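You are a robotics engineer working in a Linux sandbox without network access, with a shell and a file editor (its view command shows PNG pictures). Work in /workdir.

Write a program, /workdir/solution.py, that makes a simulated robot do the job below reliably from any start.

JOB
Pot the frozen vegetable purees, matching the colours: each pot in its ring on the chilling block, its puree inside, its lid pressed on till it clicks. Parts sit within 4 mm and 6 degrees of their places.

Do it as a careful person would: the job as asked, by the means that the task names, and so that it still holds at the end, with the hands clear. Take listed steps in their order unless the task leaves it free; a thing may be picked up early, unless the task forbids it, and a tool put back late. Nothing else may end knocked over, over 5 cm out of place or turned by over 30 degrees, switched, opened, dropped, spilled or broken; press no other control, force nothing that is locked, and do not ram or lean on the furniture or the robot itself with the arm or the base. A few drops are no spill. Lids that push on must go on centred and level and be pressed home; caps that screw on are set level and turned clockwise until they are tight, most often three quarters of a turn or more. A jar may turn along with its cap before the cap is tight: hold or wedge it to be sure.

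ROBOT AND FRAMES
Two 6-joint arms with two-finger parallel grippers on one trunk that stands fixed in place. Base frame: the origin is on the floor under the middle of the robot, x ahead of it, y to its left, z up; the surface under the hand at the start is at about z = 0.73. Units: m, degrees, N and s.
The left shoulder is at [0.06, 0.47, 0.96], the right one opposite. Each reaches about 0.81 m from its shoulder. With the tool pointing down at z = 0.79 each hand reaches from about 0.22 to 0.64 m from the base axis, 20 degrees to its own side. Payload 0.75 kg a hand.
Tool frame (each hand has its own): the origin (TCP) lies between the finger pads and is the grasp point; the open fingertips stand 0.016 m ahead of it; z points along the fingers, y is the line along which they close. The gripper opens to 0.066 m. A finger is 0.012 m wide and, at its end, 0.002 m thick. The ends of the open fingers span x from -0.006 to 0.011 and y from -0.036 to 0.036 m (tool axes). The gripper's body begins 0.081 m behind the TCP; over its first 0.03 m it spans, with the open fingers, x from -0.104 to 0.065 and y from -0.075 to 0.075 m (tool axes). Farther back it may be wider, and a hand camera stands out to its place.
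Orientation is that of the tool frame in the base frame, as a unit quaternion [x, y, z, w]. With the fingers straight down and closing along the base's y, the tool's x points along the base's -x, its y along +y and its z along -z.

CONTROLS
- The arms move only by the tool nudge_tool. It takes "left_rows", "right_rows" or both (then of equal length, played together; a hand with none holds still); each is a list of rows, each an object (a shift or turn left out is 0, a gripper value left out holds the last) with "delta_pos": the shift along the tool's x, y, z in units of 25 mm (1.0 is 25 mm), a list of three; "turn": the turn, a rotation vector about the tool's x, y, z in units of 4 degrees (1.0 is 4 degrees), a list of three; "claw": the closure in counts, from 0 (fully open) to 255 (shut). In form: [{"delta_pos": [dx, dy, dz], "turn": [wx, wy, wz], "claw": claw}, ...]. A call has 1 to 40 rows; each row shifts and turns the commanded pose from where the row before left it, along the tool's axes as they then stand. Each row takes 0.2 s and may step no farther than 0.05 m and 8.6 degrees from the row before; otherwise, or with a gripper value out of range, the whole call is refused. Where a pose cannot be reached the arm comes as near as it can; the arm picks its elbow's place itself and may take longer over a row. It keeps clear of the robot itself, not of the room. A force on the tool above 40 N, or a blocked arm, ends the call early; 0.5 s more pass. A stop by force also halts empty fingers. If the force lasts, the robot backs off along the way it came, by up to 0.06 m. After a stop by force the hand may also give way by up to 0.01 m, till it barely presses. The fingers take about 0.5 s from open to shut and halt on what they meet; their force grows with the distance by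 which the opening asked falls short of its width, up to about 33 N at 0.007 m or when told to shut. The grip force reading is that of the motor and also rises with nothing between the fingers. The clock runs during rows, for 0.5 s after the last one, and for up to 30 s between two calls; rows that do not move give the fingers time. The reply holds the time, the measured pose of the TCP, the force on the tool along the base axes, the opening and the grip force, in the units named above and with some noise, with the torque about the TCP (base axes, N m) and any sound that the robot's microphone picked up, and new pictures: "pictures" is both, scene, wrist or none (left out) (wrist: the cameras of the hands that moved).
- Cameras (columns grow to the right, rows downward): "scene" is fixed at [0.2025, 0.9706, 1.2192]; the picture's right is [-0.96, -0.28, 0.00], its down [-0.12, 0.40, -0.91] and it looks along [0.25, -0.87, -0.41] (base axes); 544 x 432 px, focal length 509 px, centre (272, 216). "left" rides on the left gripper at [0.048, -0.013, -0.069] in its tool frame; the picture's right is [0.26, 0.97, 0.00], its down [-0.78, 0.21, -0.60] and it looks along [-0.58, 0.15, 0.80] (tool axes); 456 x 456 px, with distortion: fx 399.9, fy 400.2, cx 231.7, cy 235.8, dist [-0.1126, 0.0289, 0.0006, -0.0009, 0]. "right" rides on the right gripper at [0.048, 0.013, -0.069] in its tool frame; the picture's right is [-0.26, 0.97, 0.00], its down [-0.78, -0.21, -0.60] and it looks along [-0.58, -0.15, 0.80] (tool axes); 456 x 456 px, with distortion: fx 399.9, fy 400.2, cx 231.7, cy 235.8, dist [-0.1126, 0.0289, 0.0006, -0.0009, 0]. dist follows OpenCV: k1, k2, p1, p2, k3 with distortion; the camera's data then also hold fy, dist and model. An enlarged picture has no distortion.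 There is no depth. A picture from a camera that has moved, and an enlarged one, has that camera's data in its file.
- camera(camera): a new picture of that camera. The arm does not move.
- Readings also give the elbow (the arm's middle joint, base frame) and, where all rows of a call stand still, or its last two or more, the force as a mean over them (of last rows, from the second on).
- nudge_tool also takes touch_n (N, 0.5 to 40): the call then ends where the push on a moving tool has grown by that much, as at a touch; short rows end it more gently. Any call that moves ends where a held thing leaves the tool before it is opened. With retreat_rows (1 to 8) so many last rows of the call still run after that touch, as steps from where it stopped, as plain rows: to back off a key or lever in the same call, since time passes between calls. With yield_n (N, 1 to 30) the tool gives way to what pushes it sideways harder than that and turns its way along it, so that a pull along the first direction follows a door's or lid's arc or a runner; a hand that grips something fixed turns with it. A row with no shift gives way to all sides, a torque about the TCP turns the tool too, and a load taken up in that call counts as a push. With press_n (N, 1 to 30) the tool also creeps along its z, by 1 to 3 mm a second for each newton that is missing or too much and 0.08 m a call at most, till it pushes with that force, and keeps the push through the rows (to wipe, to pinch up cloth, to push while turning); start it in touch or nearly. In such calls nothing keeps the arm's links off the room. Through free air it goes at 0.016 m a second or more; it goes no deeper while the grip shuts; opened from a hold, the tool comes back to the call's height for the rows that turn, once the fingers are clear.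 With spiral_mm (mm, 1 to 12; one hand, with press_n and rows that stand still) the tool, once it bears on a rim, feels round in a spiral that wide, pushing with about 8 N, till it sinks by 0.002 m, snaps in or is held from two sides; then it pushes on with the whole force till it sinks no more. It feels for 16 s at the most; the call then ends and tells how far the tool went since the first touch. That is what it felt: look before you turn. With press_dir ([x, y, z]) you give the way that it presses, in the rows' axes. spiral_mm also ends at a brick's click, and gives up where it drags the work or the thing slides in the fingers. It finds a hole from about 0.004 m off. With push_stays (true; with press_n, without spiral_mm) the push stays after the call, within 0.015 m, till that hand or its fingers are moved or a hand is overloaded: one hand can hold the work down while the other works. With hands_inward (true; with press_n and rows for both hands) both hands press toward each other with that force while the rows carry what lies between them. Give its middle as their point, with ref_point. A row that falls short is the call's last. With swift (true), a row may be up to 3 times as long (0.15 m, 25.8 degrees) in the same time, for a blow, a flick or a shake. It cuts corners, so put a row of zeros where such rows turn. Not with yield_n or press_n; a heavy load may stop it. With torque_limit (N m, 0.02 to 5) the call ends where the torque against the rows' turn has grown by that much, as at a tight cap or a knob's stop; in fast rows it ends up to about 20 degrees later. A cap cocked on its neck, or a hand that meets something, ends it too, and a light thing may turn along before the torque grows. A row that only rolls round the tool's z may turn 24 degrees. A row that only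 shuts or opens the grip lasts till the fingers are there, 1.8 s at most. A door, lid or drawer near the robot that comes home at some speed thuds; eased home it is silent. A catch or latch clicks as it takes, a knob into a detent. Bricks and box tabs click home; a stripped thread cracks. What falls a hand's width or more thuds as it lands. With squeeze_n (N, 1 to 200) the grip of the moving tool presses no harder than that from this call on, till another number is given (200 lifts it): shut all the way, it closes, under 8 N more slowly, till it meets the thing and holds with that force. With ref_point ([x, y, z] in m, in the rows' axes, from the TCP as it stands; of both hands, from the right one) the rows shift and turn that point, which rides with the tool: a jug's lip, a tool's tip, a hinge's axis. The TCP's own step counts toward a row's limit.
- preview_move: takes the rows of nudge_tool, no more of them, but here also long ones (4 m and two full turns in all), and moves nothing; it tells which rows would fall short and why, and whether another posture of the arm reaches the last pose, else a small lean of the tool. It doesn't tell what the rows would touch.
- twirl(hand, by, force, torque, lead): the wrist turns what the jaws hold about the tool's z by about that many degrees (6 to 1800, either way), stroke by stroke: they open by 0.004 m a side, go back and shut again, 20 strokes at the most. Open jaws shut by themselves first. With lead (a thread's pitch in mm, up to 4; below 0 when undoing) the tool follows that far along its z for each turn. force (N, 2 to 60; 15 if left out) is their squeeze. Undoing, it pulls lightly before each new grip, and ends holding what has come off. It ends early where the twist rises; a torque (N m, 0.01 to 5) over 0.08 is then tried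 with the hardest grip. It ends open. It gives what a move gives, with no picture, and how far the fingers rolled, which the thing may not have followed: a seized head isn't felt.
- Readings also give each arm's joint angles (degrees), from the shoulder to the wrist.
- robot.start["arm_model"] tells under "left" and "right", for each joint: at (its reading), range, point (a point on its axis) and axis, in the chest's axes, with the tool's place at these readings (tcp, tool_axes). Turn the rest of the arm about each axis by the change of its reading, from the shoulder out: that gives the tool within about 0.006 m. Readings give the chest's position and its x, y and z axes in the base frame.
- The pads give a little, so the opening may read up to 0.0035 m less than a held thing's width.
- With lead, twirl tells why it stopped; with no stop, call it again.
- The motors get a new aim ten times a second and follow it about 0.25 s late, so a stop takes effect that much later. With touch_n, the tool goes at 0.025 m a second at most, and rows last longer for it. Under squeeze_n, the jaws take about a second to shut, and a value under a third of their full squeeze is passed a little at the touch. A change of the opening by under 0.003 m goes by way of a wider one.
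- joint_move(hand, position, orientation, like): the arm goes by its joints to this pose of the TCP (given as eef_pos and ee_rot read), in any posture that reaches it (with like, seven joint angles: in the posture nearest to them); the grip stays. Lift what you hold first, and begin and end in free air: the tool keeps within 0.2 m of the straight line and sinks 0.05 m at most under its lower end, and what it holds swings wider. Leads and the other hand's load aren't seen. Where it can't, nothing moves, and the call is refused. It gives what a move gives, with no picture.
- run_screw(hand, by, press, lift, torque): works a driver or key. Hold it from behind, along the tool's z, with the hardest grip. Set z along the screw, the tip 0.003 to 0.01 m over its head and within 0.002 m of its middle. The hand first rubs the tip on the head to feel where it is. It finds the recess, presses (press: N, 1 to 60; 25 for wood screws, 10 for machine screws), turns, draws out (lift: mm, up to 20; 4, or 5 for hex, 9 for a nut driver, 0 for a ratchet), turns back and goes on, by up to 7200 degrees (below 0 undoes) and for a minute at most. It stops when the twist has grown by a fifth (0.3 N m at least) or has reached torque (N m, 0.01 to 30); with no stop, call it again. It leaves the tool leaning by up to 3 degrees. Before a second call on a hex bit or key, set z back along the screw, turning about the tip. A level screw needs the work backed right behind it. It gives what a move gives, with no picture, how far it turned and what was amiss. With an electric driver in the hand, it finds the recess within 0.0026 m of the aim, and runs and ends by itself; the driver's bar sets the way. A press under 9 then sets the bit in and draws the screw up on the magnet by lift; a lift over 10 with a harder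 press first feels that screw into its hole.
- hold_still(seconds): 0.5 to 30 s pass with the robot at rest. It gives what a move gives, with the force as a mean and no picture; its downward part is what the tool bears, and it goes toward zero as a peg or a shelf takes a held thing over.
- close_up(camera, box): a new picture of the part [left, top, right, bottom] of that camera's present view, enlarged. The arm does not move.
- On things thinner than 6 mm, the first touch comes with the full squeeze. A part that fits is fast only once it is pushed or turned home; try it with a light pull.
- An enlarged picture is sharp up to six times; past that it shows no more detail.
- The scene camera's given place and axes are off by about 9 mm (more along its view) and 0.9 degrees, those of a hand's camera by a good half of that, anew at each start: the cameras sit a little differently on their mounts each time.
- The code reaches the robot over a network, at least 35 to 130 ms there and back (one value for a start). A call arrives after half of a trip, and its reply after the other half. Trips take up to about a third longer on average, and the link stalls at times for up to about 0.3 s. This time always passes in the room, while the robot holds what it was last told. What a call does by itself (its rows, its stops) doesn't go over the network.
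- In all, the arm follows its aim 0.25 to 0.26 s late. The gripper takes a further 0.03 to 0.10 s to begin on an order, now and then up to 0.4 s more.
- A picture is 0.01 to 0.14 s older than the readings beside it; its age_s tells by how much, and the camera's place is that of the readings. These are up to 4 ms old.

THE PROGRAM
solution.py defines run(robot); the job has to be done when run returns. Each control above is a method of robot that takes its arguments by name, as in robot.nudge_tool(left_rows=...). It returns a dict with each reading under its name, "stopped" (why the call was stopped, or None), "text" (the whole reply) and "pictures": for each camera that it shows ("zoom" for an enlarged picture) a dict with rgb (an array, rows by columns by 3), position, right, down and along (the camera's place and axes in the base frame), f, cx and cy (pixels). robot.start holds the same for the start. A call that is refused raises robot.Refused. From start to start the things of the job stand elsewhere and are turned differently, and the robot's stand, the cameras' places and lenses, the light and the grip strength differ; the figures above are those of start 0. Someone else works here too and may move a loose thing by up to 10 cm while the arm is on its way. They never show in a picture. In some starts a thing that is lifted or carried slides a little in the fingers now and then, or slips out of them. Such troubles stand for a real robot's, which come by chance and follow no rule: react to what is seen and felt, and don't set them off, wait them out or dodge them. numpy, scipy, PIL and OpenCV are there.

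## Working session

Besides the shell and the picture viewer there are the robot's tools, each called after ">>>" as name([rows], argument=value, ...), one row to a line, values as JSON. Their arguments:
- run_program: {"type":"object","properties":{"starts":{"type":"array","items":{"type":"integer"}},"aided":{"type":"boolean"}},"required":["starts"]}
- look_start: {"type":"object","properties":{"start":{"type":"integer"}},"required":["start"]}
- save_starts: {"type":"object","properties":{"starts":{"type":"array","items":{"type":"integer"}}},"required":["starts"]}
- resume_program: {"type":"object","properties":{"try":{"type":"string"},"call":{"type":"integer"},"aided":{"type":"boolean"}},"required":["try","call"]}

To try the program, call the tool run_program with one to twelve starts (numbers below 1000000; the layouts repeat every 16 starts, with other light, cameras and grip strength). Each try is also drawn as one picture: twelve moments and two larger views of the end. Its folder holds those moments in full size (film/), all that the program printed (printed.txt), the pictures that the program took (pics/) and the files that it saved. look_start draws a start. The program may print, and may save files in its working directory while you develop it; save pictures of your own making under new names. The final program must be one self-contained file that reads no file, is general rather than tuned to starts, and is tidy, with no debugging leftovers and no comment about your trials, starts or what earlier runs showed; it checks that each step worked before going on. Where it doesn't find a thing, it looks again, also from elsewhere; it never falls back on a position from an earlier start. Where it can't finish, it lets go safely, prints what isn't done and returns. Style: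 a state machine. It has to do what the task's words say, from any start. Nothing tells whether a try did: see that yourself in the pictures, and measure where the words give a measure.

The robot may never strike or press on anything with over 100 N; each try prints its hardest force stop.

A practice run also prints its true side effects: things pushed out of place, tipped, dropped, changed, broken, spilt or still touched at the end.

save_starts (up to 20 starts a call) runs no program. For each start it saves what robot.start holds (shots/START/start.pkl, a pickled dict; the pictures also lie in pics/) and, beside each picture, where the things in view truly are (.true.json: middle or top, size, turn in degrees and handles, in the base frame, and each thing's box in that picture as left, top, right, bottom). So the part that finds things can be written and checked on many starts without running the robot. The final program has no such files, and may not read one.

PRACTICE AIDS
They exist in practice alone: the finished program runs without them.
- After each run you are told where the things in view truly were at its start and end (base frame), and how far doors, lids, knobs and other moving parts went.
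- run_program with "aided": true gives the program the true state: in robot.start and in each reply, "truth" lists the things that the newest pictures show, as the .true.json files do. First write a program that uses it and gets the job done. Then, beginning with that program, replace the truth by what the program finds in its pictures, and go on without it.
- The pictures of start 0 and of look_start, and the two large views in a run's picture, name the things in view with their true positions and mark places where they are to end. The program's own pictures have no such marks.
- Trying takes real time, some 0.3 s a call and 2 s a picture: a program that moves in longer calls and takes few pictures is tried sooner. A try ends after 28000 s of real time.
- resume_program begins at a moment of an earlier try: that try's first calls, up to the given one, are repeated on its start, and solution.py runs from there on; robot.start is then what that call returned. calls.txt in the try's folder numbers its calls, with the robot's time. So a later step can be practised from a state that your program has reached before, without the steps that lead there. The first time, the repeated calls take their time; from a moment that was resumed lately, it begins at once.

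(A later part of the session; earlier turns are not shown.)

```bash
cd /workdir; cat src/c_scene.py
```

```text
# ---------------------------------------------------------------- the parts

@dataclass(eq=False)
class Part:
    shape: Shape
    middle: np.ndarray
    axis: np.ndarray = field(default_factory=UP.copy)
    colour: str = ""

    @property
    def name(self):
        return f"{self.colour} {self.shape.name}"

    @property
    def foot(self):
        return self.middle - self.axis * self.shape.height / 2

    @property
    def top(self):
        return self.middle + self.axis * self.shape.height / 2

    @property
    def tilt(self):
        return angle_between(self.axis, UP)

    @property
    def face(self):
        """The middle of its upper end or, the more it lies on its side, its own middle."""
        return self.middle + self.axis * self.axis[2] * self.shape.height / 2

    def tipped(self, axis):
        """The part with another axis and its face where it is."""
        return replace(self, axis=axis, middle=self.face - axis * axis[2] * self.shape.height / 2)

    def settled(self):
        """The part standing level, unless it leans as much as a board's edge would make it."""
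        level = UP * np.sign(self.axis[2])
        least = 0.75 * np.arcsin((BOARD_Z - TABLE_Z) / (2 * self.shape.radius))
        return self.tipped(level) if angle_between(self.axis, level) < least else self

    def points(self, local):
        return local @ swing(UP, self.axis).T + self.foot

    def body(self, margin=0.0):
        radius = self.shape.radius + margin
        return self.points(np.vstack([circle(radius, -margin, 24), circle(radius, self.shape.height + margin, 24)]))

    def moved(self, pose):
        """The part as a frame with this pose carries it."""
        return replace(self, middle=pose[0] + pose[1] @ self.middle, axis=pose[1] @ self.axis)

    def relative_to(self, pose):
        return self.moved((-pose[1].T @ pose[0], pose[1].T))


def joined(pieces):
    return tuple(np.vstack(part) for part in zip(*pieces))


def shape_curves(shape, eye):
    """A shape's outline, its marks and the edges of its cavity, as seen from a place in its own frame."""
    distance, azimuth = np.hypot(eye[0], eye[1]), np.arctan2(eye[1], eye[0])
    corners = np.array([(0.0, 0.0), *shape.profile, (0.0, shape.profile[-1][1])])
    normals = np.diff(corners, axis=0)[:, ::-1] * [1, -1]

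    def facing(points, radius):
        """Which of the shape's surfaces face the eye, at the azimuth of each point."""
        out = points[:, :2] @ eye[:2] / radius
        return (out[:, None] - corners[:-1, 0]) * normals[:, 0] + (eye[2] - corners[:-1, 1]) * normals[:, 1] > 0

    def arc(radius, height, keep):
        points, tangents = round_curve(radius, height)
        kept = keep(points)
        return points[kept], tangents[kept]

    pieces = [arc(radius, height, lambda points: np.diff(facing(points, radius))[:, k])
              for k, (radius, height) in enumerate(shape.profile)]
    if distance > shape.radius:
        low, high = (f(height for radius, height in shape.profile if radius == shape.radius) for f in (min, max))
        steepness = distance / np.linalg.norm(eye)
        for sign in (1, -1):
            side = about_z(azimuth + sign * np.arccos(shape.radius / distance))[:, 0] * shape.radius
            pieces.append(polyline([side + UP * low, side + UP * high], 0.002 / steepness))
    curves = {"outline": joined(pieces)}
    if shape.marks and eye[2] > shape.height + 0.2 * distance:
        curves["mark"] = joined(round_curve(*mark, 0.002 * len(shape.marks)) for mark in shape.marks)
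        if shape is PUREE:  # the edge of its top is a mark only where it is not the outline
            curves["mark"] = arc(*shape.marks[0], lambda points: points[:, :2] @ eye[:2] > shape.radius ** 2)
    if shape.cavity:
        radius, mouth, floor = shape.cavity
        if (eye[2] - mouth) * np.sign(mouth - floor) > 0.2 * distance:
            share = (mouth - floor) / (eye[2] - floor)
            curves["mark"] = round_curve(radius, mouth)
            curves["floor"] = arc(radius, floor, lambda points: np.linalg.norm(
                (points + share * (eye - points))[:, :2], axis=1) < radius - 0.0015)
    return {name: curve for name, curve in curves.items() if len(curve[0]) > 12}


@dataclass
class Sighting:
    part: Part
    fit: Fit
    costs: np.ndarray = None  # how badly each of COLOURS suits it

    @property
    def quality(self):
        """How convincingly the shape shows in the picture, from 0 to 1."""
        support, seen = self.fit.support, self.fit.seen
        return float(np.mean([support[name] for name in support if seen[name] > 0.3] or [0.0])
                     * min(1.0, 0.4 + seen["outline"]))


FINE_REACHES = (0.002, 0.0015, 0.001, 0.001, 0.0007)


def fit_part(view, guess, shift_spread, tilt_spread):
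    """The part near `guess` that best explains a picture."""
    frame = swing(UP, guess.axis)

    def part_at(values):
        return frame @ rotation([values[3], values[4], 0.0]), guess.middle + values[:3]

    def placement(_, values):
        turn, middle = part_at(values)
        return view.axes.T @ turn, view.axes.T @ (middle - turn[:, 2] * guess.shape.height / 2 - view.eye)

    scale = view.lens.matrix[0, 0] / np.linalg.norm(guess.face - view.eye)
    spread = np.diag(np.array([shift_spread] * 3 + [tilt_spread] * 2) ** 2)
    fit = fit_edges([view], lambda _, turn, shift: shape_curves(guess.shape, -turn.T @ shift), placement,
                    np.zeros(5), spread, [max(2, round(reach * scale)) for reach in FINE_REACHES])
    turn, middle = part_at(fit.values)
    return Sighting(replace(guess, middle=middle, axis=turn[:, 2]), fit)


def tint(colours):
    """Hue in degrees and saturation of the more vivid of these pixels; glare and shade count little."""
    chroma = colours.max(1) - colours.min(1)
    vividness = chroma / (colours.max(1) + 25)
    mean = colours[vividness >= np.quantile(vividness, 0.6)].mean(0)
    hue, saturation, _ = cv2.cvtColor(mean.astype(np.float32)[None, None], cv2.COLOR_RGB2HSV)[0, 0]
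    return float(hue), float(saturation)


def colour_costs(colours):
    """How badly each of COLOURS suits these pixels."""
    hue, saturation = tint(colours)
    costs = []
    for colour in COLOURS:
        if colour == "white":
            warmth = np.cos((hue - 40) * DEG) > 0.7
            costs.append((max(saturation - 0.2 * warmth, 0) / 0.12) ** 2)
        else:
            miss = (hue - HUES[colour] + 180) % 360 - 180
            width, least = (30, 0.3) if colour in ("green", "purple") else (9, 0.55)
            costs.append((miss / width) ** 2 + (max(least - saturation, 0) / 0.15) ** 2)
    return np.minimum(costs, 25)


def skin(view, part):
    """Colours of the pixels that show the part."""
    shape = part.shape
    radii = shape.radius * np.array([0.8, 0.94] if shape is POT else [0.3, 0.6, 0.8, 0.9])
    return view.colours(part.points(np.vstack([circle(radius, shape.height * (1 + part.axis[2]) / 2, 36) for radius in radii])))


class Plan:
    """A picture redrawn as a level plane seen from above, for finding circles and parts."""
    PIXEL = 0.001

    def __init__(self, view, height, middle=None, reach=None):
        if middle is None:
            drop = view.eye[2] - height
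            middle, reach = view.eye + view.axes[:, 2] * drop / max(-view.axes[2, 2], 0.5), min(0.04 + 0.75 * drop, 0.3)
        self.eye, self.height, self.corner = view.eye, height, middle[:2] - reach
        count = int(2 * reach / self.PIXEL)
        pixels = view.pixels(self.places(np.moveaxis(np.indices((count, count)), 0, -1)))
        self.shown = cv2.erode(view.shows(pixels).astype(np.float32), np.ones((5, 5)))
        image = cv2.GaussianBlur(sample(view.channels, pixels), (0, 0), 0.8)
        along_x, along_y = (cv2.Sobel(image, cv2.CV_32F, *order, scale=0.125) for order in ((0, 1), (1, 0)))
        weight = self.shown / ((along_x ** 2 + along_y ** 2).sum(2) + (1.5 * view.grain) ** 2)
        self.field = ((along_x + 1j * along_y) ** 2).sum(2) * weight  # each edge's normal, at twice its angle

    def places(self, cells):
        flat = self.corner + cells * self.PIXEL
        return np.concatenate([flat, np.full(flat.shape[:-1] + (1,), self.height)], axis=-1)

    def cells(self, points):
        rays = points - self.eye
        return (self.eye[:2] + rays[..., :2] * (self.height - self.eye[2]) / rays[..., 2:] - self.corner) / self.PIXEL

    def circles(self, radius, width=0.001):
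        """For each cell, how well edges follow a circle around it, from -1 to 1."""
        half = int((radius + 3 * width) / self.PIXEL)
        x, y = (np.indices((2 * half + 1,) * 2) - half) * self.PIXEL
        ring = np.exp(-0.5 * ((np.hypot(x, y) - radius) / width) ** 2).astype(np.float32)
        ring /= ring.sum()
        double = 2 * np.arctan2(y, x)
        match = sum(cv2.filter2D(part, -1, ring * wave(double).astype(np.float32), borderType=cv2.BORDER_CONSTANT)
                    for part, wave in ((self.field.real, np.cos), (self.field.imag, np.sin)))
        return match / np.maximum(cv2.filter2D(self.shown, -1, ring, borderType=cv2.BORDER_CONSTANT), 0.7)

    def peaks(self, score, least, apart):
        """The places where a score is highest, each with that score, best first."""
        crest = cv2.dilate(score, np.ones((2 * int(apart / self.PIXEL) + 1,) * 2))
        cells = np.argwhere((score >= crest) & (score > least))
        return sorted(zip(self.places(cells), score[tuple(cells.T)]), key=lambda peak: -peak[1])

    def slide(self, part, within):
        """The part slid to where its curves follow edges best, and how many points' worth of them do."""
        frame = swing(UP, part.axis)
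        points, tangents = (piece @ frame.T for piece in joined(shape_curves(part.shape, (self.eye - part.foot) @ frame).values()))
        cells = self.cells(part.foot + points)
        along = unit(self.cells(part.foot + points + 1e-5 * tangents) - cells + 1e-12) @ [1, -1j]
        span = int(within / self.PIXEL)
        shifts = np.argwhere(np.hypot(*np.indices((2 * span + 1,) * 2) - span) <= span) - span
        rows, columns = np.clip(cells.round().astype(int) + shifts[:, None], 0, len(self.field) - 1).transpose(2, 0, 1)
        score = -(self.field[rows, columns] @ along ** 2).real - 0.2 * len(points)
        return score.max(), replace(part, middle=part.middle + np.r_[shifts[score.argmax()] * self.PIXEL, 0])


def tippings(part):
    """The part leaning in every direction, in steps that move its far end by about 5 mm."""
    fan = [circle(np.sin(tilt), np.cos(tilt), int(2 * np.pi * tilt * part.shape.height / 0.005) + 2)
           for tilt in (11 * DEG, 18 * DEG)]
    return [part.tipped(axis) for axis in np.vstack(fan) @ swing(UP, part.axis).T]


def best_fit(view, starts, tilt_spread):
    return max((fit_part(view, part, 0.006, tilt_spread) for part in starts), key=lambda sighting: sighting.fit.evidence)


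def find_part(view, guess, within, margin=None, least=0.5):
    """The best sighting of a part whose face is within some distance of the guess's, if there is a fair one.

    The part keeps the guess's axis, unless a margin is given and another axis wins by that much evidence.
    """
    plan = Plan(view, guess.face[2], guess.face, within + 2.6 * guess.shape.radius)
    best = best_fit(view, [plan.slide(guess, within)[1]], 0.5 * DEG)
    if margin is not None:
        slid = sorted((plan.slide(part, within) for part in tippings(guess)), key=lambda item: -item[0])
        tipped = best_fit(view, [best.part, slid[0][1], slid[1][1]], 6 * DEG)
        if tipped.fit.evidence > best.fit.evidence + margin:
            best = tipped
    return best if best.quality > least else None


def spot_parts(view, ground_z, possible):
    """Everything in a picture that looks like a part standing or leaning at a `possible` place."""
    plan = Plan(view, ground_z + 0.03)
    scales = {shape: (view.eye[2] - plan.height) / (view.eye[2] - ground_z - shape.height) for shape in SHAPES}
    faces = [peak for shape in SHAPES for peak in plan.peaks(plan.circles(shape.radius * scales[shape], 0.0012), 0.65, 0.015)]
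    sightings = []
    for place, _ in sorted(faces, key=lambda peak: -peak[1]):
        guesses = [Part(shape, view.eye + (place - view.eye) / scales[shape] - UP * shape.height / 2, up * UP)
                   for shape, up in ((POT, 1), (PUREE, 1), (LID, 1), (LID, -1))]
        if not possible(guesses[0].middle) or any(flat_distance(s.part.middle, guesses[1].middle) < 0.03 for s in sightings):
            continue
        found = [find_part(view, guess, 0.011, margin=3, least=0.55) for guess in guesses]
        found = [s for s in found if s and s.fit.evidence > 30 and abs(s.part.body()[:, 2].min() - ground_z) < 0.014]
        for sighting in found:
            colours = skin(view, sighting.part)
            if len(colours) > 30:
                sightings.append(replace(sighting, costs=colour_costs(colours)))
    return sightings


def one_each(sightings):
    """Merges the sightings of each thing into the one that shows best, with the colour that all speak for."""
    groups = []
    for sighting in sorted(sightings, key=lambda s: -s.fit.evidence):
        group = next((g for g in groups if flat_distance(g[0].part.middle, sighting.part.middle) < 0.035), None)
        if group:
            group.append(sighting)
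        else:
            groups.append([sighting])
    return [replace(group[0], costs=np.mean([s.costs for s in group if s.part.shape is group[0].part.shape], axis=0))
            for group in groups]


# ---------------------------------------------------------------- the block

def on_block(block, points):
    return points @ about_z(block[2]).T + [block[0], block[1], BLOCK_Z]


def spot_block(view):
    """A rough (x, y, yaw) of the block in this picture, and how well its six rings show."""
    plan = Plan(view, BLOCK_Z)
    rings = cv2.dilate(plan.circles(RING_OUTER, 0.0015) + plan.circles(RING_INNER, 0.0015), np.ones((5, 5)))[::2, ::2]
    padded, count = np.pad(rings, 50), len(rings)
    best = (-np.inf, None)
    for yaw in np.arange(0, 180, 1.5) * DEG:
        cells = 50 + np.round(RING_CENTRES @ about_z(yaw).T / (2 * plan.PIXEL)).astype(int)
        total = sum(padded[i:i + count, j:j + count] for i, j, _ in cells) / 12
        if total.max() > best[0]:
            best = total.max(), np.r_[plan.places(2 * np.array(np.unravel_index(total.argmax(), total.shape)))[:2], yaw]
    return best[1], best[0]


def fit_block(view, expected, spread, reaches, start=None):
    """Fits the error of the hand's reading and the block's place, as Calibration orders them."""
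    rings = [(points + centre, tangents) for centre in RING_CENTRES
             for points, tangents in (round_curve(RING_OUTER, 0.0, 0.0055), round_curve(RING_INNER, 0.0, 0.0055))]
    curves = {"rings": joined(rings)}

    def placement(_, values):
        position, tool = view.reading[0] + values[:3], rotation(values[3:6]) @ view.reading[1]
        eye, axes = position + tool @ view.mount[0], tool @ view.mount[1]
        return axes.T @ about_z(values[8]), axes.T @ (on_block(values[6:], np.zeros(3)) - eye)

    return fit_edges([view], lambda *_: curves, placement, expected, spread, reaches, start)
```

```bash
cd /workdir; cat src/d_hand.py src/e_bench.py
```

```text
# ---------------------------------------------------------------- one arm

class Trouble(Exception):
    """A step did not work out; the job looks at the scene again before it goes on."""


def reading_of(reply, side):
    return np.array(reply[f"{side}_eef_pos"], float), Rotation.from_quat(reply[f"{side}_ee_rot"]).as_matrix()


def camera_pose(picture):
    axes = np.column_stack([picture["right"], picture["down"], picture["along"]])
    return np.array(picture["position"], float), Rotation.from_matrix(axes).as_matrix()


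def claw_for(opening):
    return int(np.clip(round(255 * (1 - opening / FULL_OPENING)), 0, 255))


class Hand:
    """One arm with its gripper and camera. Poses going in and out are true poses.

    Friction lets each joint rest anywhere in a band around its command. The hand keeps track of the
    command and of both ends of each band, and leads every joint by the end it is moving toward.
    """
    ROW_SHIFT, ROW_TURN = 0.045, 8.0 * DEG
    LEARNING = np.array([0.2, 0.6, 0.4, 0.0, 0.0, 0.0])
    SHOULDER_STOP = 69.8 * DEG
    DRAW_IN = np.array([0.0, -1.0, 2.1, 0.0, -1.1, 0.0])  # eases the shoulder off its stop, keeping the hand's height
    TAKE_UP = np.array([0.6, 0.35, 0.0, 0.15, 0.15, 0.0]) * DEG  # the most friction that one inch takes up
    STUCK_BELOW = np.array([0.025, 0.025, 0.04, 0.2, 0.1, 0.3]) * DEG

    def __init__(self, robot, side, calibration):
        self.robot, self.side, self.calibration = robot, side, calibration
        self.outward = 1.0 if side == "left" else -1.0
        self.reply = robot.start
        picture = robot.start["pictures"][side]
        self.lens = Lens(picture)
        (position, tool), (eye, axes) = self.reading, camera_pose(picture)
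        self.mount = self.given_mount = tool.T @ (eye - position), tool.T @ axes
        self.command = self.reading
        self.adrift = False  # the command is known only roughly, as after a stop
        self.band_shift = np.zeros((2, 6))

    @property
    def reading(self):
        return reading_of(self.reply, self.side)

    @property
    def pose(self):
        return self.calibration.true_pose(self.side, self.reading)

    @property
    def joints(self):
        return inverse(self.side, self.reading)

    @property
    def opening(self):
        return float(self.reply[f"{self.side}_opening"])

    def joints_for(self, pose, rounds=3):
        return inverse(self.side, self.calibration.reading_for(self.side, pose, rounds))

    def miss(self, pose, point=FINGER_CORNER):
        """How far a point that rides with the tool is from where this pose would put it."""
        position, tool = self.pose
        return position + tool @ point - pose[0] - pose[1] @ point

    def band(self, q):
        """Joint angle minus command, for joints that are rising (first row) and falling (second row)."""
        reach = flat_distance(forward(self.side, q)[0], SHOULDERS[self.side])
        return np.array([[-0.28, 0.9 * reach, 0.0, -0.25, -0.1, -0.4],
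                         [0.28, 3.3 * reach, 1.1, 0.25, 0.3, 0.4]]) * DEG + self.band_shift

    def view(self, picture):
        eye, axes = camera_pose(picture)
        tool = axes @ self.given_mount[1].T
        reading = eye - tool @ self.given_mount[0], tool
        return View(picture["rgb"], self.lens, self.mount, self.side, reading,
                    self.calibration.true_pose(self.side, reading), self.opening)

    def picture(self):
        return self.robot.camera(camera=self.side)["pictures"][self.side]

    def look(self):
        return self.view(self.picture())

    def send(self, rows):
        for first in range(0, len(rows), 40):
            self.reply = self.robot.nudge_tool(**{f"{self.side}_rows": rows[first:first + 40]})
            if self.reply["stopped"]:
                self.command, self.adrift = self.reading, True
                raise Trouble(self.reply["stopped"])

    def rows_through(self, commands):
        rows = []
        for q in commands:
            position, tool = forward(self.side, q)
            shift, turn = position - self.command[0], rotation_vector(self.command[1].T @ tool)
            count = int(max(np.linalg.norm(shift) / self.ROW_SHIFT, np.linalg.norm(turn) / self.ROW_TURN)) + 1
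            for k in range(count):
                axes = self.command[1] @ rotation(turn * k / count)
                rows.append({"delta_pos": (axes.T @ shift / count / 0.025).tolist(),
                             "turn": (turn / count / (4 * DEG)).tolist()})
            self.command = position, tool
        return rows

    def follow(self, path, opening=None, learn=True):
        """Takes the joints through a list of angles, leading each by its friction."""
        reached, command = self.joints, inverse(self.side, self.command)
        heading, run = np.zeros(6), np.zeros(6)
        commands = []
        for q in path:
            q = q + max(q[1] - self.SHOULDER_STOP, 0) * self.DRAW_IN
            moves = np.abs(q - reached) > self.STUCK_BELOW
            now = np.where(moves, np.sign(q - reached), heading)
            run = np.where(now == heading, run, 0) + moves * np.abs(q - reached)
            heading, reached = now, np.where(moves, q, reached)
            rising, falling = self.band(q)
            command = np.where(moves, q - np.where(heading > 0, rising, falling), command)
            commands.append(command)
        rows = self.rows_through(commands) + [{}]
        if opening is not None:
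            rows[0]["claw"] = claw_for(opening)
        self.send(rows)
        if learn:
            q = self.joints
            lag, band = q - command, self.band(q)
            for end, direction in enumerate((1, -1)):
                slid = (heading == direction) & (run > 0.5 * DEG)
                self.band_shift[end] += self.LEARNING * slid * np.clip(lag - band[end], -DEG, DEG)

    def swing_path(self, goal, bow):
        """Joint angles that swing the hand about the shoulder, drawn in by `bow` on the way and never dipping."""
        def spread_out(q):
            _, points, (tcp, _) = chain(self.side, q)
            wrist = points[3] - SHOULDERS[self.side]
            return np.array([q[0], np.hypot(wrist[0], wrist[1]), wrist[2], q[3], q[1] + q[2] + q[4], q[5], tcp[2]])

        def gather(t):
            waist, out, up, roll, pitch, turn, tcp_z = a + (b - a) * t
            out = max(out - 2 * bow * np.sqrt(max(t * (1 - t), 0)), min(out, 0.2))
            for _ in range(2):
                shoulder, elbow = arm_angles(out, up)
                q = np.array([waist, shoulder, elbow, roll, max(pitch - shoulder - elbow, least_pitch), turn])
                up += tcp_z - forward(self.side, q)[0][2]
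            return q

        a, b, least_pitch = spread_out(self.joints), spread_out(goal), min(self.joints[4], goal[4])
        count = int(np.max(np.abs(b - a) / [3.5 * DEG, 0.03, 0.03, 6 * DEG, 5 * DEG, 6 * DEG, 0.03]) + bow / 0.02) + 3
        return [gather(t) for t in eased(count)]

    def travel(self, pose, opening=None):
        """A long move through free air that keeps the hand and its load off the instruction card and the wall."""
        def room(q):
            pose = forward(self.side, q)
            hull = hull_at(pose)
            return min(card_distance(hull).min(), card_distance(pose[0]) - 0.035, wall_distance(hull).min() + 0.015)

        if self.adrift:
            self.jump(raised(self.pose, 0.01))
        goal = self.joints_for(pose)
        enough = min(0.03, room(self.joints), room(goal)) - 0.003
        paths = [self.swing_path(goal, bow) for bow in (0.0, 0.03, 0.06, 0.09, 0.12)]
        self.follow(max(paths, key=lambda path: min(enough, *map(room, path))), opening)
        if np.linalg.norm(self.miss(pose)) > 0.02:
            raise Trouble("the arm fell short")

    def glide(self, pose, step=0.015, opening=None, learn=True):
        """A straight move, by about `step` a row."""
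        start, end = self.reading, self.calibration.reading_for(self.side, pose)
        shift, turn = end[0] - start[0], rotation_vector(end[1] @ start[1].T)
        count = int(max(np.linalg.norm(shift) / step, np.linalg.norm(turn) / (4 * DEG))) + 2
        path = [inverse(self.side, (start[0] + t * shift, rotation(t * turn) @ start[1])) for t in eased(count)]
        self.follow(path, opening, learn)

    def inch(self, miss):
        """Takes back a small miss with the joints that unsettle the arm least; it can sink, but not rise."""
        q, command = self.joints, inverse(self.side, self.command)
        sinks = miss[2] > 0.002
        share = np.array([1.0, sinks, 0.0, 0.5, 1.5, 0.0])
        turn = -0.8 * share * (np.linalg.pinv(jacobian(self.side, q)[:2 + sinks] * share, 0.03) @ miss[:2 + sinks])
        way, size = np.sign(turn) * (np.abs(turn) > self.STUCK_BELOW / 2), np.abs(turn)
        wanted = way * (q + turn - np.where(way > 0, *self.band(q)) - command)
        self.send(self.rows_through([command + way * np.clip(wanted, 0.6 * size, size + self.TAKE_UP)]) + [{}])

    def line_up(self, pose, tolerance, point=FINGER_CORNER, leeway=0.0035):
        """Brings a point that rides with the tool over its place, and within `leeway` of its height."""
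        for step in range(20):
            miss = self.miss(pose, point)
            if np.linalg.norm(miss[:2]) < tolerance * (1 + max(step - 7, 0) / 12) and abs(miss[2]) < leeway:
                note("  steps", step)
                return
            if miss[2] < -leeway or miss[2] > 0.012 or np.linalg.norm(miss[:2]) > 0.006 or step % 8 == 7:
                self.glide(raised(pose, leeway), 0.012)
            else:
                self.inch(miss)
        raise Trouble("the hand would not line up")

    def lower(self, pose, point=FINGER_CORNER):
        """Goes gently down to a pose that something may keep it from; returns how far above it the hand stays."""
        if self.miss(pose, point)[2] > 0.014:
            self.glide(raised(pose, 0.002), 0.008, learn=False)
        for _ in range(4):
            miss = self.miss(pose, point)
            if miss[2] < 0.0025 and np.linalg.norm(miss[:2]) < 0.0035:
                break
            self.inch(miss)
        return self.miss(pose, point)[2]

    def push_in(self, force):
        """Presses straight down, feeling round in a small spiral for the way in, and eases off. True at a click."""
        self.reply = self.robot.nudge_tool(**{f"{self.side}_rows": [{}, {}]}, press_n=force, spiral_mm=3.5,
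                                           press_dir=(-UP @ self.pose[1]).tolist())
        note("  spiral", self.reply["stopped"], self.reply.get("heard"))
        self.command, self.adrift = self.reading, True
        clicked, q = "snap" in str(self.reply.get("heard", "")), self.joints
        self.send(self.rows_through([q - self.band(q).mean(axis=0)]) + [{}])
        return clicked

    def jump(self, pose):
        """A move by the robot's own joint motion, after which the command is known exactly."""
        reading = self.calibration.reading_for(self.side, pose)
        q = inverse(self.side, reading) / DEG
        like = [-self.outward * q[0], q[1], 0.0, q[2], -self.outward * q[3], q[4], -self.outward * q[5]]
        self.reply = self.robot.joint_move(hand=self.side, position=reading[0].tolist(), like=[float(a) for a in like],
                                           orientation=Rotation.from_matrix(reading[1]).as_quat().tolist())
        self.command, self.adrift = reading, False
        self.band_shift[:] = 0

    def set_fingers(self, opening):
        self.send([{"claw": claw_for(opening)}, {}])

    def grips(self, shape):
        return abs(self.opening - (2 * shape.radius - 0.0015)) < 0.005


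def eased(count):
    """Shares of a move done after each of `count` rows, with a gentle start and end."""
    t = np.arange(1, count + 1) / count
    return t - 0.7 * np.sin(2 * np.pi * t) / (2 * np.pi)


# ---------------------------------------------------------------- what is known of the table

def name_of(shape, colour):
    return f"{colour} {shape.name}"


class Bench:
    """The block with its coloured rings, the parts seated on it, and the loose parts."""

    def __init__(self, calibration):
        self.calibration = calibration
        self.rings = {}      # colour: centre in the block's axes
        self.seated = {}     # name: part in the block's axes
        self.loose = {}      # name: part
        self.last_seen = {}  # name: place

    @property
    def block_pose(self):
        x, y, yaw = self.calibration.block
        return np.array([x, y, 0.0]), about_z(yaw)

    def block_distance(self, points):
        position, axes = self.block_pose
        return box_distance((points - position) @ axes, 0.0, BLOCK_HALF)

    def parts(self):
        return [*self.loose.values(), *(part.moved(self.block_pose) for part in self.seated.values())]

    def goal(self, shape, colour, foot_z):
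        """A part over its ring or, if that holds its pot already, over the pot."""
        pot = self.seated.get(name_of(POT, colour))
        x, y, _ = pot.middle if pot else self.rings[colour]
        z = foot_z + (np.clip(pot.foot[2] - POT.seat_z, -0.002, 0.002) if pot else 0.0)
        return Part(shape, np.array([x, y, z + shape.height / 2]), colour=colour).moved(self.block_pose)

    def centre_pot(self, colour):
        """Moves a pot, as it is known, to where both it and its puree are nearest to the middle of their ring."""
        pot, puree = (self.seated[name_of(shape, colour)] for shape in (POT, PUREE))
        shift = (self.rings[colour] - 0.6 * pot.middle - 0.4 * puree.middle) * [1, 1, 0]
        pot.middle, puree.middle = pot.middle + shift, puree.middle + shift

    def note(self, part):
        self.loose[part.name] = part.settled()
        self.last_seen[part.name] = part.middle

    def seat(self, part):
        self.loose.pop(part.name, None)
        self.seated[part.name] = part.relative_to(self.block_pose)
        self.last_seen[part.name] = part.middle

    def track_block(self, view, hidden=(), start=None):
        """Refines the calibration by the rings in a picture. False if they are not where they should be."""
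        bare = view.without(part.body(0.002) for part in [*self.parts(), *hidden])
        expected, spread = self.calibration.expect(view.side, view.reading)
        if start is None:
            fit = fit_block(bare, expected, spread, (8, 5, 3, 2, 2))
        else:
            fit = fit_block(bare, expected, spread, (12, 10, 8, 5, 3, 2, 2), np.r_[expected[:6], start])
        if fit.seen["rings"] < 0.06:
            return start is None
        surprise = (fit.values - expected) @ np.linalg.solve(spread, fit.values - expected)
        note("  block", fit.seen["rings"], fit.support["rings"], surprise)
        if fit.support["rings"] < 0.6 or surprise > 150:
            return False
        self.calibration.absorb(view.side, view.reading, fit.values, fit.spread)
        view.set_pose(self.calibration.true_pose(view.side, view.reading))
        return True

    def find_block(self, view, anew, least=0.6):
        """Looks for the block anywhere in a picture. False if it does not show well."""
        guess, score = spot_block(view)
        if score < least:
            return False
        yaw = self.calibration.block[2]
        guess[2] = yaw + (guess[2] - yaw + np.pi / 2) % np.pi - np.pi / 2
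        if anew:
            self.calibration.release_block(guess)
        return self.track_block(view, start=guess)

    def read_rings(self, views):
        band = circle((RING_OUTER + RING_INNER) / 2)
        costs = []
        for centre in RING_CENTRES:
            samples = [view.colours(on_block(self.calibration.block, centre + band)) for view in views]
            costs.append(np.mean([colour_costs(colours) for colours in samples if len(colours) > 20], axis=0))
        self.rings = {COLOURS[colour]: RING_CENTRES[ring] for ring, colour in zip(*linear_sum_assignment(costs))}

    def on_table(self, place):
        return self.block_distance(place) > 0 and card_distance(np.r_[place[:2], TABLE_Z]) > -0.01

    def update(self, views):
        """Notes the loose parts that these pictures show, and returns their names."""
        things = one_each([s for view in views for s in spot_parts(view, (TABLE_Z + BOARD_Z) / 2, self.on_table)])
        seen = []
        for shape in SHAPES:
            mine = [s for s in things if s.part.shape is shape]
            colours = [colour for colour in COLOURS if name_of(shape, colour) not in self.seated]
            costs = np.array([[self.doubt(s, colour) for colour in colours] for s in mine]).reshape(len(mine), len(colours))
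            for row, column in zip(*linear_sum_assignment(np.minimum(costs, 12))):
                if costs[row, column] < 12:
                    part = replace(mine[row].part, colour=colours[column])
                    self.note(part)
                    seen.append(part.name)
        return seen

    def refind(self, view, guess, within):
        """Notes a loose part afresh if it shows near the guess, in its colour."""
        sighting = find_part(view, guess, within, margin=3, least=0.62)
        if sighting is None:
            return False
        colours = skin(view, sighting.part)
        if len(colours) < 30 or colour_costs(colours)[COLOURS.index(guess.colour)] > 6:
            return False
        self.note(sighting.part)
        return True

    def doubt(self, sighting, colour):
        """How much speaks against a sighting being the part of this colour."""
        known = self.loose.get(name_of(sighting.part.shape, colour))
        elsewhere = known is not None and flat_distance(known.middle, sighting.part.middle) > 0.025
        return sighting.costs[COLOURS.index(colour)] + (8 + 8 * elsewhere) * max(0.9 - sighting.quality, 0) + 6 * elsewhere

    def confirm(self, view, shape, colour):
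        """The part as a slanting view shows it in its seat, or None if it does not sit there."""
        seat = self.goal(shape, colour, shape.seat_z)
        if shape is PUREE:
            pot = find_part(view, replace(self.goal(POT, colour, POT.seat_z), shape=FILLED_POT), 0.005, least=0.45)
            if pot is None:
                return None
            self.seat(replace(pot.part, shape=POT))
            seat = self.goal(shape, colour, shape.seat_z)
            plan = Plan(view, seat.top[2], seat.top, 0.035)
            peaks = plan.peaks(plan.circles(shape.marks[0][0]), 0.5, 0.002)
            note("puree", pot.part.middle, pot.quality, [(np.round((place - seat.top)[:2] * 1000, 1).tolist(), round(float(score), 2)) for place, score in peaks[:2]])
            tops = [place for place, _ in peaks if flat_distance(place, seat.top) < 0.005]
            return replace(seat, middle=seat.middle + tops[0] - seat.top) if tops else None
        sighting = find_part(view, seat, 0.008, margin=8)
        if sighting is None:
            return None
        part = sighting.part
        note("confirm", part.name, (part.middle - seat.middle) * 1000, part.tilt / DEG, sighting.quality)
        seated = flat_distance(part.middle, seat.middle) < 0.004 and abs(part.middle[2] - seat.middle[2]) < 0.005
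        return part if seated and part.tilt < 6 * DEG else None
```

```bash
cd /workdir; cat src/f_plan.py
```

```text
# ---------------------------------------------------------------- choosing poses

LEANS = np.r_[10:38:4, 38:52:2] * DEG
TURNS = np.outer((1, -1), np.r_[4:20:4, 22:180:10]).ravel() * DEG  # of a hand's heading from its arm's


def headings(hand, place):
    return bearing(hand.side, place) + TURNS


def hold_at(part, lean, height):
    """A part in the axes of a tool that leans so and has the corner of its fingertips at a height on the part."""
    tool = leaning(0.0, lean)
    return replace(part, middle=FINGER_CORNER + tool.T @ [0.0015, 0, part.shape.height / 2 - height], axis=tool.T @ UP)


def hand_pose(hold, part, heading):
    """The pose of a hand with this heading at which what it holds coincides with `part`."""
    level = leaning(heading, 0.0)
    tool = swing(UP, part.axis) @ swing(level @ hold.axis, UP) @ level
    return part.middle - tool @ hold.middle, tool


def strain(q):
    """How awkward a posture is: near 0 if it is comfortable, infinite if the arm cannot take it."""
    waist, shoulder, elbow, roll, pitch, turn = np.abs(q[0]) / DEG, *(q[1:3] / DEG), *(np.abs(q[3:]) / DEG)
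    if not (waist < 110 and -60 < shoulder < 70.8 and 26 < elbow < 165 and roll < 160 and 9 < pitch < 115 and turn < 168):
        return np.inf
    excess = np.array([(shoulder - 63) / 4, (55 - elbow) / 15, (elbow - 140) / 20, (28 - pitch) / 10,
                       (roll - 80) / 50, (turn - 155) / 12])
    return float(np.sum(np.maximum(excess, 0) ** 2))


@dataclass
class Move:
    """One hand's carrying of a part to its seat or, for want of reach, to a spot on the table."""
    cost: float
    hand: Hand = None
    hold: Part = None
    heading: float = 0.0
    goal: Part = None
    to_seat: bool = True


class Planner:
    """Rates the hands' poses by posture and by the room around them, apart from the named parts.

    Poses like the shunned ones, at which something has gone wrong, cost extra.
    """

    def __init__(self, bench, ignoring=(), shunned=()):
        self.bench, self.shunned = bench, shunned
        self.others = [part for part in bench.parts() if part.name not in ignoring]
        self.columns = np.array([[*part.middle[:2], part.shape.radius + 0.004 + np.sin(part.tilt) * part.shape.height / 2,
                                  max(part.body()[:, 2].max(), ground_under(part.middle) + part.shape.height)]
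                                 for part in self.others]).reshape(-1, 4)
        self.tables = {}

    def crowding(self, pose):
        points, room = hull_at(pose), HAND_HULL[:, 3]
        x, y, z = points.T
        at_x, at_y, radius, top = self.columns.T[:, :, None]
        gaps = np.vstack([z - TABLE_Z, card_distance(points), wall_distance(points), np.maximum(x - PLATFORM_X, z - PLATFORM_Z),
                          np.maximum(self.bench.block_distance(points) - 0.002, z - BLOCK_Z),
                          np.maximum(np.hypot(x - at_x, y - at_y) - radius, z - top)])
        boards = np.array([np.maximum(box_distance(points, *board) - 0.004, z - BOARD_Z) for board in BOARDS])
        slack, board_slack = (((g - room) / (0.001 + 0.5 * room)).min(axis=1) for g in (gaps, boards))
        return np.inf if slack.min() < -1 else 3 * (np.exp(-slack).sum() + np.exp(-np.maximum(board_slack, -0.7)).sum())

    def height_error(self, part):
        """How much higher a loose part must truly stand than it was measured, to rest on the table or a board."""
        if self.bench.block_distance(part.middle) < part.shape.radius:
            return 0.0
        lowest = part.body()[:, 2].min()
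        return (BOARD_Z if part.tilt < 1e-3 and lowest > (TABLE_Z + BOARD_Z) / 2 else TABLE_Z) - lowest

    def rate(self, hand, pose, height_error=0.0):
        """The cost of a pose, and its joint angles."""
        q = inverse(hand.side, pose)
        if q[2] < ELBOW_BEND + 1e-3:
            return np.inf, q
        cost = self.crowding(raised(pose, height_error))
        if cost < np.inf:
            q = hand.joints_for(pose, rounds=1)
            cost += sum(2.0 for position, tool in self.shunned
                        if np.linalg.norm(position - pose[0]) < 0.08 and np.trace(tool.T @ pose[1]) > 2.85)
        return cost + strain(q), q

    def easiest(self, hand, poses, near):
        """Of some poses, each with a cost of its own, the best for an arm that comes from joint angles `near`."""
        rated = [(self.rate(hand, pose), own, k) for k, (pose, own) in enumerate(poses)]
        return min((cost + own + 0.5 * np.abs(q - near).sum(), k) for (cost, q), own, k in rated)

    def best_heading(self, hand, hold, part):
        options = headings(hand, part.middle)
        cost, k = self.easiest(hand, [(hand_pose(hold, part, heading), 0.0) for heading in options], hand.joints)
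        return cost, options[k]

    def viewpoint(self, hand, target, eye_z, near=None):
        """Cost and pose of a look at a place, slanting enough to show how a part there leans."""
        poses = []
        for lean, heading in product((42, 34, 26), headings(hand, target)):
            tool = leaning(heading, lean * DEG)
            ray = tool @ hand.mount[1] @ [0.0, -0.2, 1.0]
            poses.append(((target + ray * (eye_z - target[2]) / ray[2] - tool @ hand.mount[0], tool), (42 - lean) / 6))
        cost, k = self.easiest(hand, poses, hand.joints if near is None else near)
        return cost, poses[k][0]

    def table(self, hand, part):
        """Cost and last joint angle of holding a part where it is, by lean and heading."""
        if (hand, part) not in self.tables:
            holds, error = [hold_at(part, lean, part.shape.grip_height) for lean in LEANS], self.height_error(part)
            rated = [[self.rate(hand, hand_pose(hold, part, heading), error) for heading in headings(hand, part.middle)]
                     for hold in holds]
            self.tables[hand, part] = np.array([[(cost, q[5]) for cost, q in row] for row in rated]).transpose(2, 0, 1)
        return self.tables[hand, part]

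    def leg(self, hand, part, goal):
        """The best way for one hand to carry a part to a goal."""
        (pick, pick_turn), (place, place_turn) = self.table(hand, part), self.table(hand, goal)
        pick = pick + 0.3 * (pick_turn * hand.outward > 0) + 0.5 * ((LEANS[:, None] - 26 * DEG) / (14 * DEG)) ** 2
        total = pick[:, :, None] + place[:, None, :] + 0.08 * (pick_turn[:, :, None] - place_turn[:, None, :]) ** 2
        lean, heading, _ = np.unravel_index(total.argmin(), total.shape)
        return Move(total.min(), hand, hold_at(part, LEANS[lean], part.shape.grip_height), headings(hand, part.middle)[heading], goal)

    def free_spots(self, part):
        """The part as it would stand at the roomiest flat places between the arms."""
        spots = []
        for x, y in product(np.arange(0.27, 0.66, 0.015), np.arange(-0.30, 0.301, 0.015)):
            place = np.array([x, y, TABLE_Z])
            to_boards = min(box_distance(place, *board) for board in BOARDS)
            to_parts = min((flat_distance(place, other.middle) - other.shape.radius for other in self.others), default=1.0)
            room = min(abs(to_boards) - 0.004, self.bench.block_distance(place), card_distance(place), to_parts - 0.005)
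            if room > part.shape.radius + 0.016:
                place[2] = ground_under(place) + part.shape.height / 2
                spots.append((min(room, 0.075) - 0.1 * abs(y) - 0.03 * x, replace(part, middle=place, axis=UP)))
        chosen = []
        for _, spot in sorted(spots, key=lambda item: -item[0]):
            if len(chosen) < 10 and all(flat_distance(spot.middle, other.middle) > 0.055 for other in chosen):
                chosen.append(spot)
        return chosen

    def sketch(self, hands, part, seat):
        """A first idea of which hand takes a part, and how."""
        direct = min((self.leg(hand, part, seat) for hand in hands), key=lambda move: move.cost)
        return direct if direct.cost < 6 else min((self.leg(hand, part, part) for hand in hands), key=lambda move: move.cost)

    def plan(self, hand, hands, part, seat):
        """The first move, by one hand, of the best way to seat a part; its cost is infinite if there is none."""
        best = self.leg(hand, part, seat)
        to_beat = best.cost
        for spot in self.free_spots(part) if to_beat > 6 else ():
            first = self.leg(hand, part, spot)
            if 4 + first.cost < to_beat:
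                total = 4 + first.cost + min(self.leg(second, spot, seat).cost for second in hands)
                if total < to_beat:
                    best, to_beat = replace(first, to_seat=False), total
        return best

    def spot_for(self, hand, hold, hands, seat):
        """Where a hand can best set down what it holds, for a new grasp; None if it reaches no free spot."""
        best, to_beat = None, np.inf
        for spot in self.free_spots(hold):
            cost = self.best_heading(hand, hold, spot)[0]
            if cost < to_beat:
                cost += min(100, *(self.leg(second, spot, seat).cost for second in hands))
                if cost < to_beat:
                    best, to_beat = spot, cost
        return best
```

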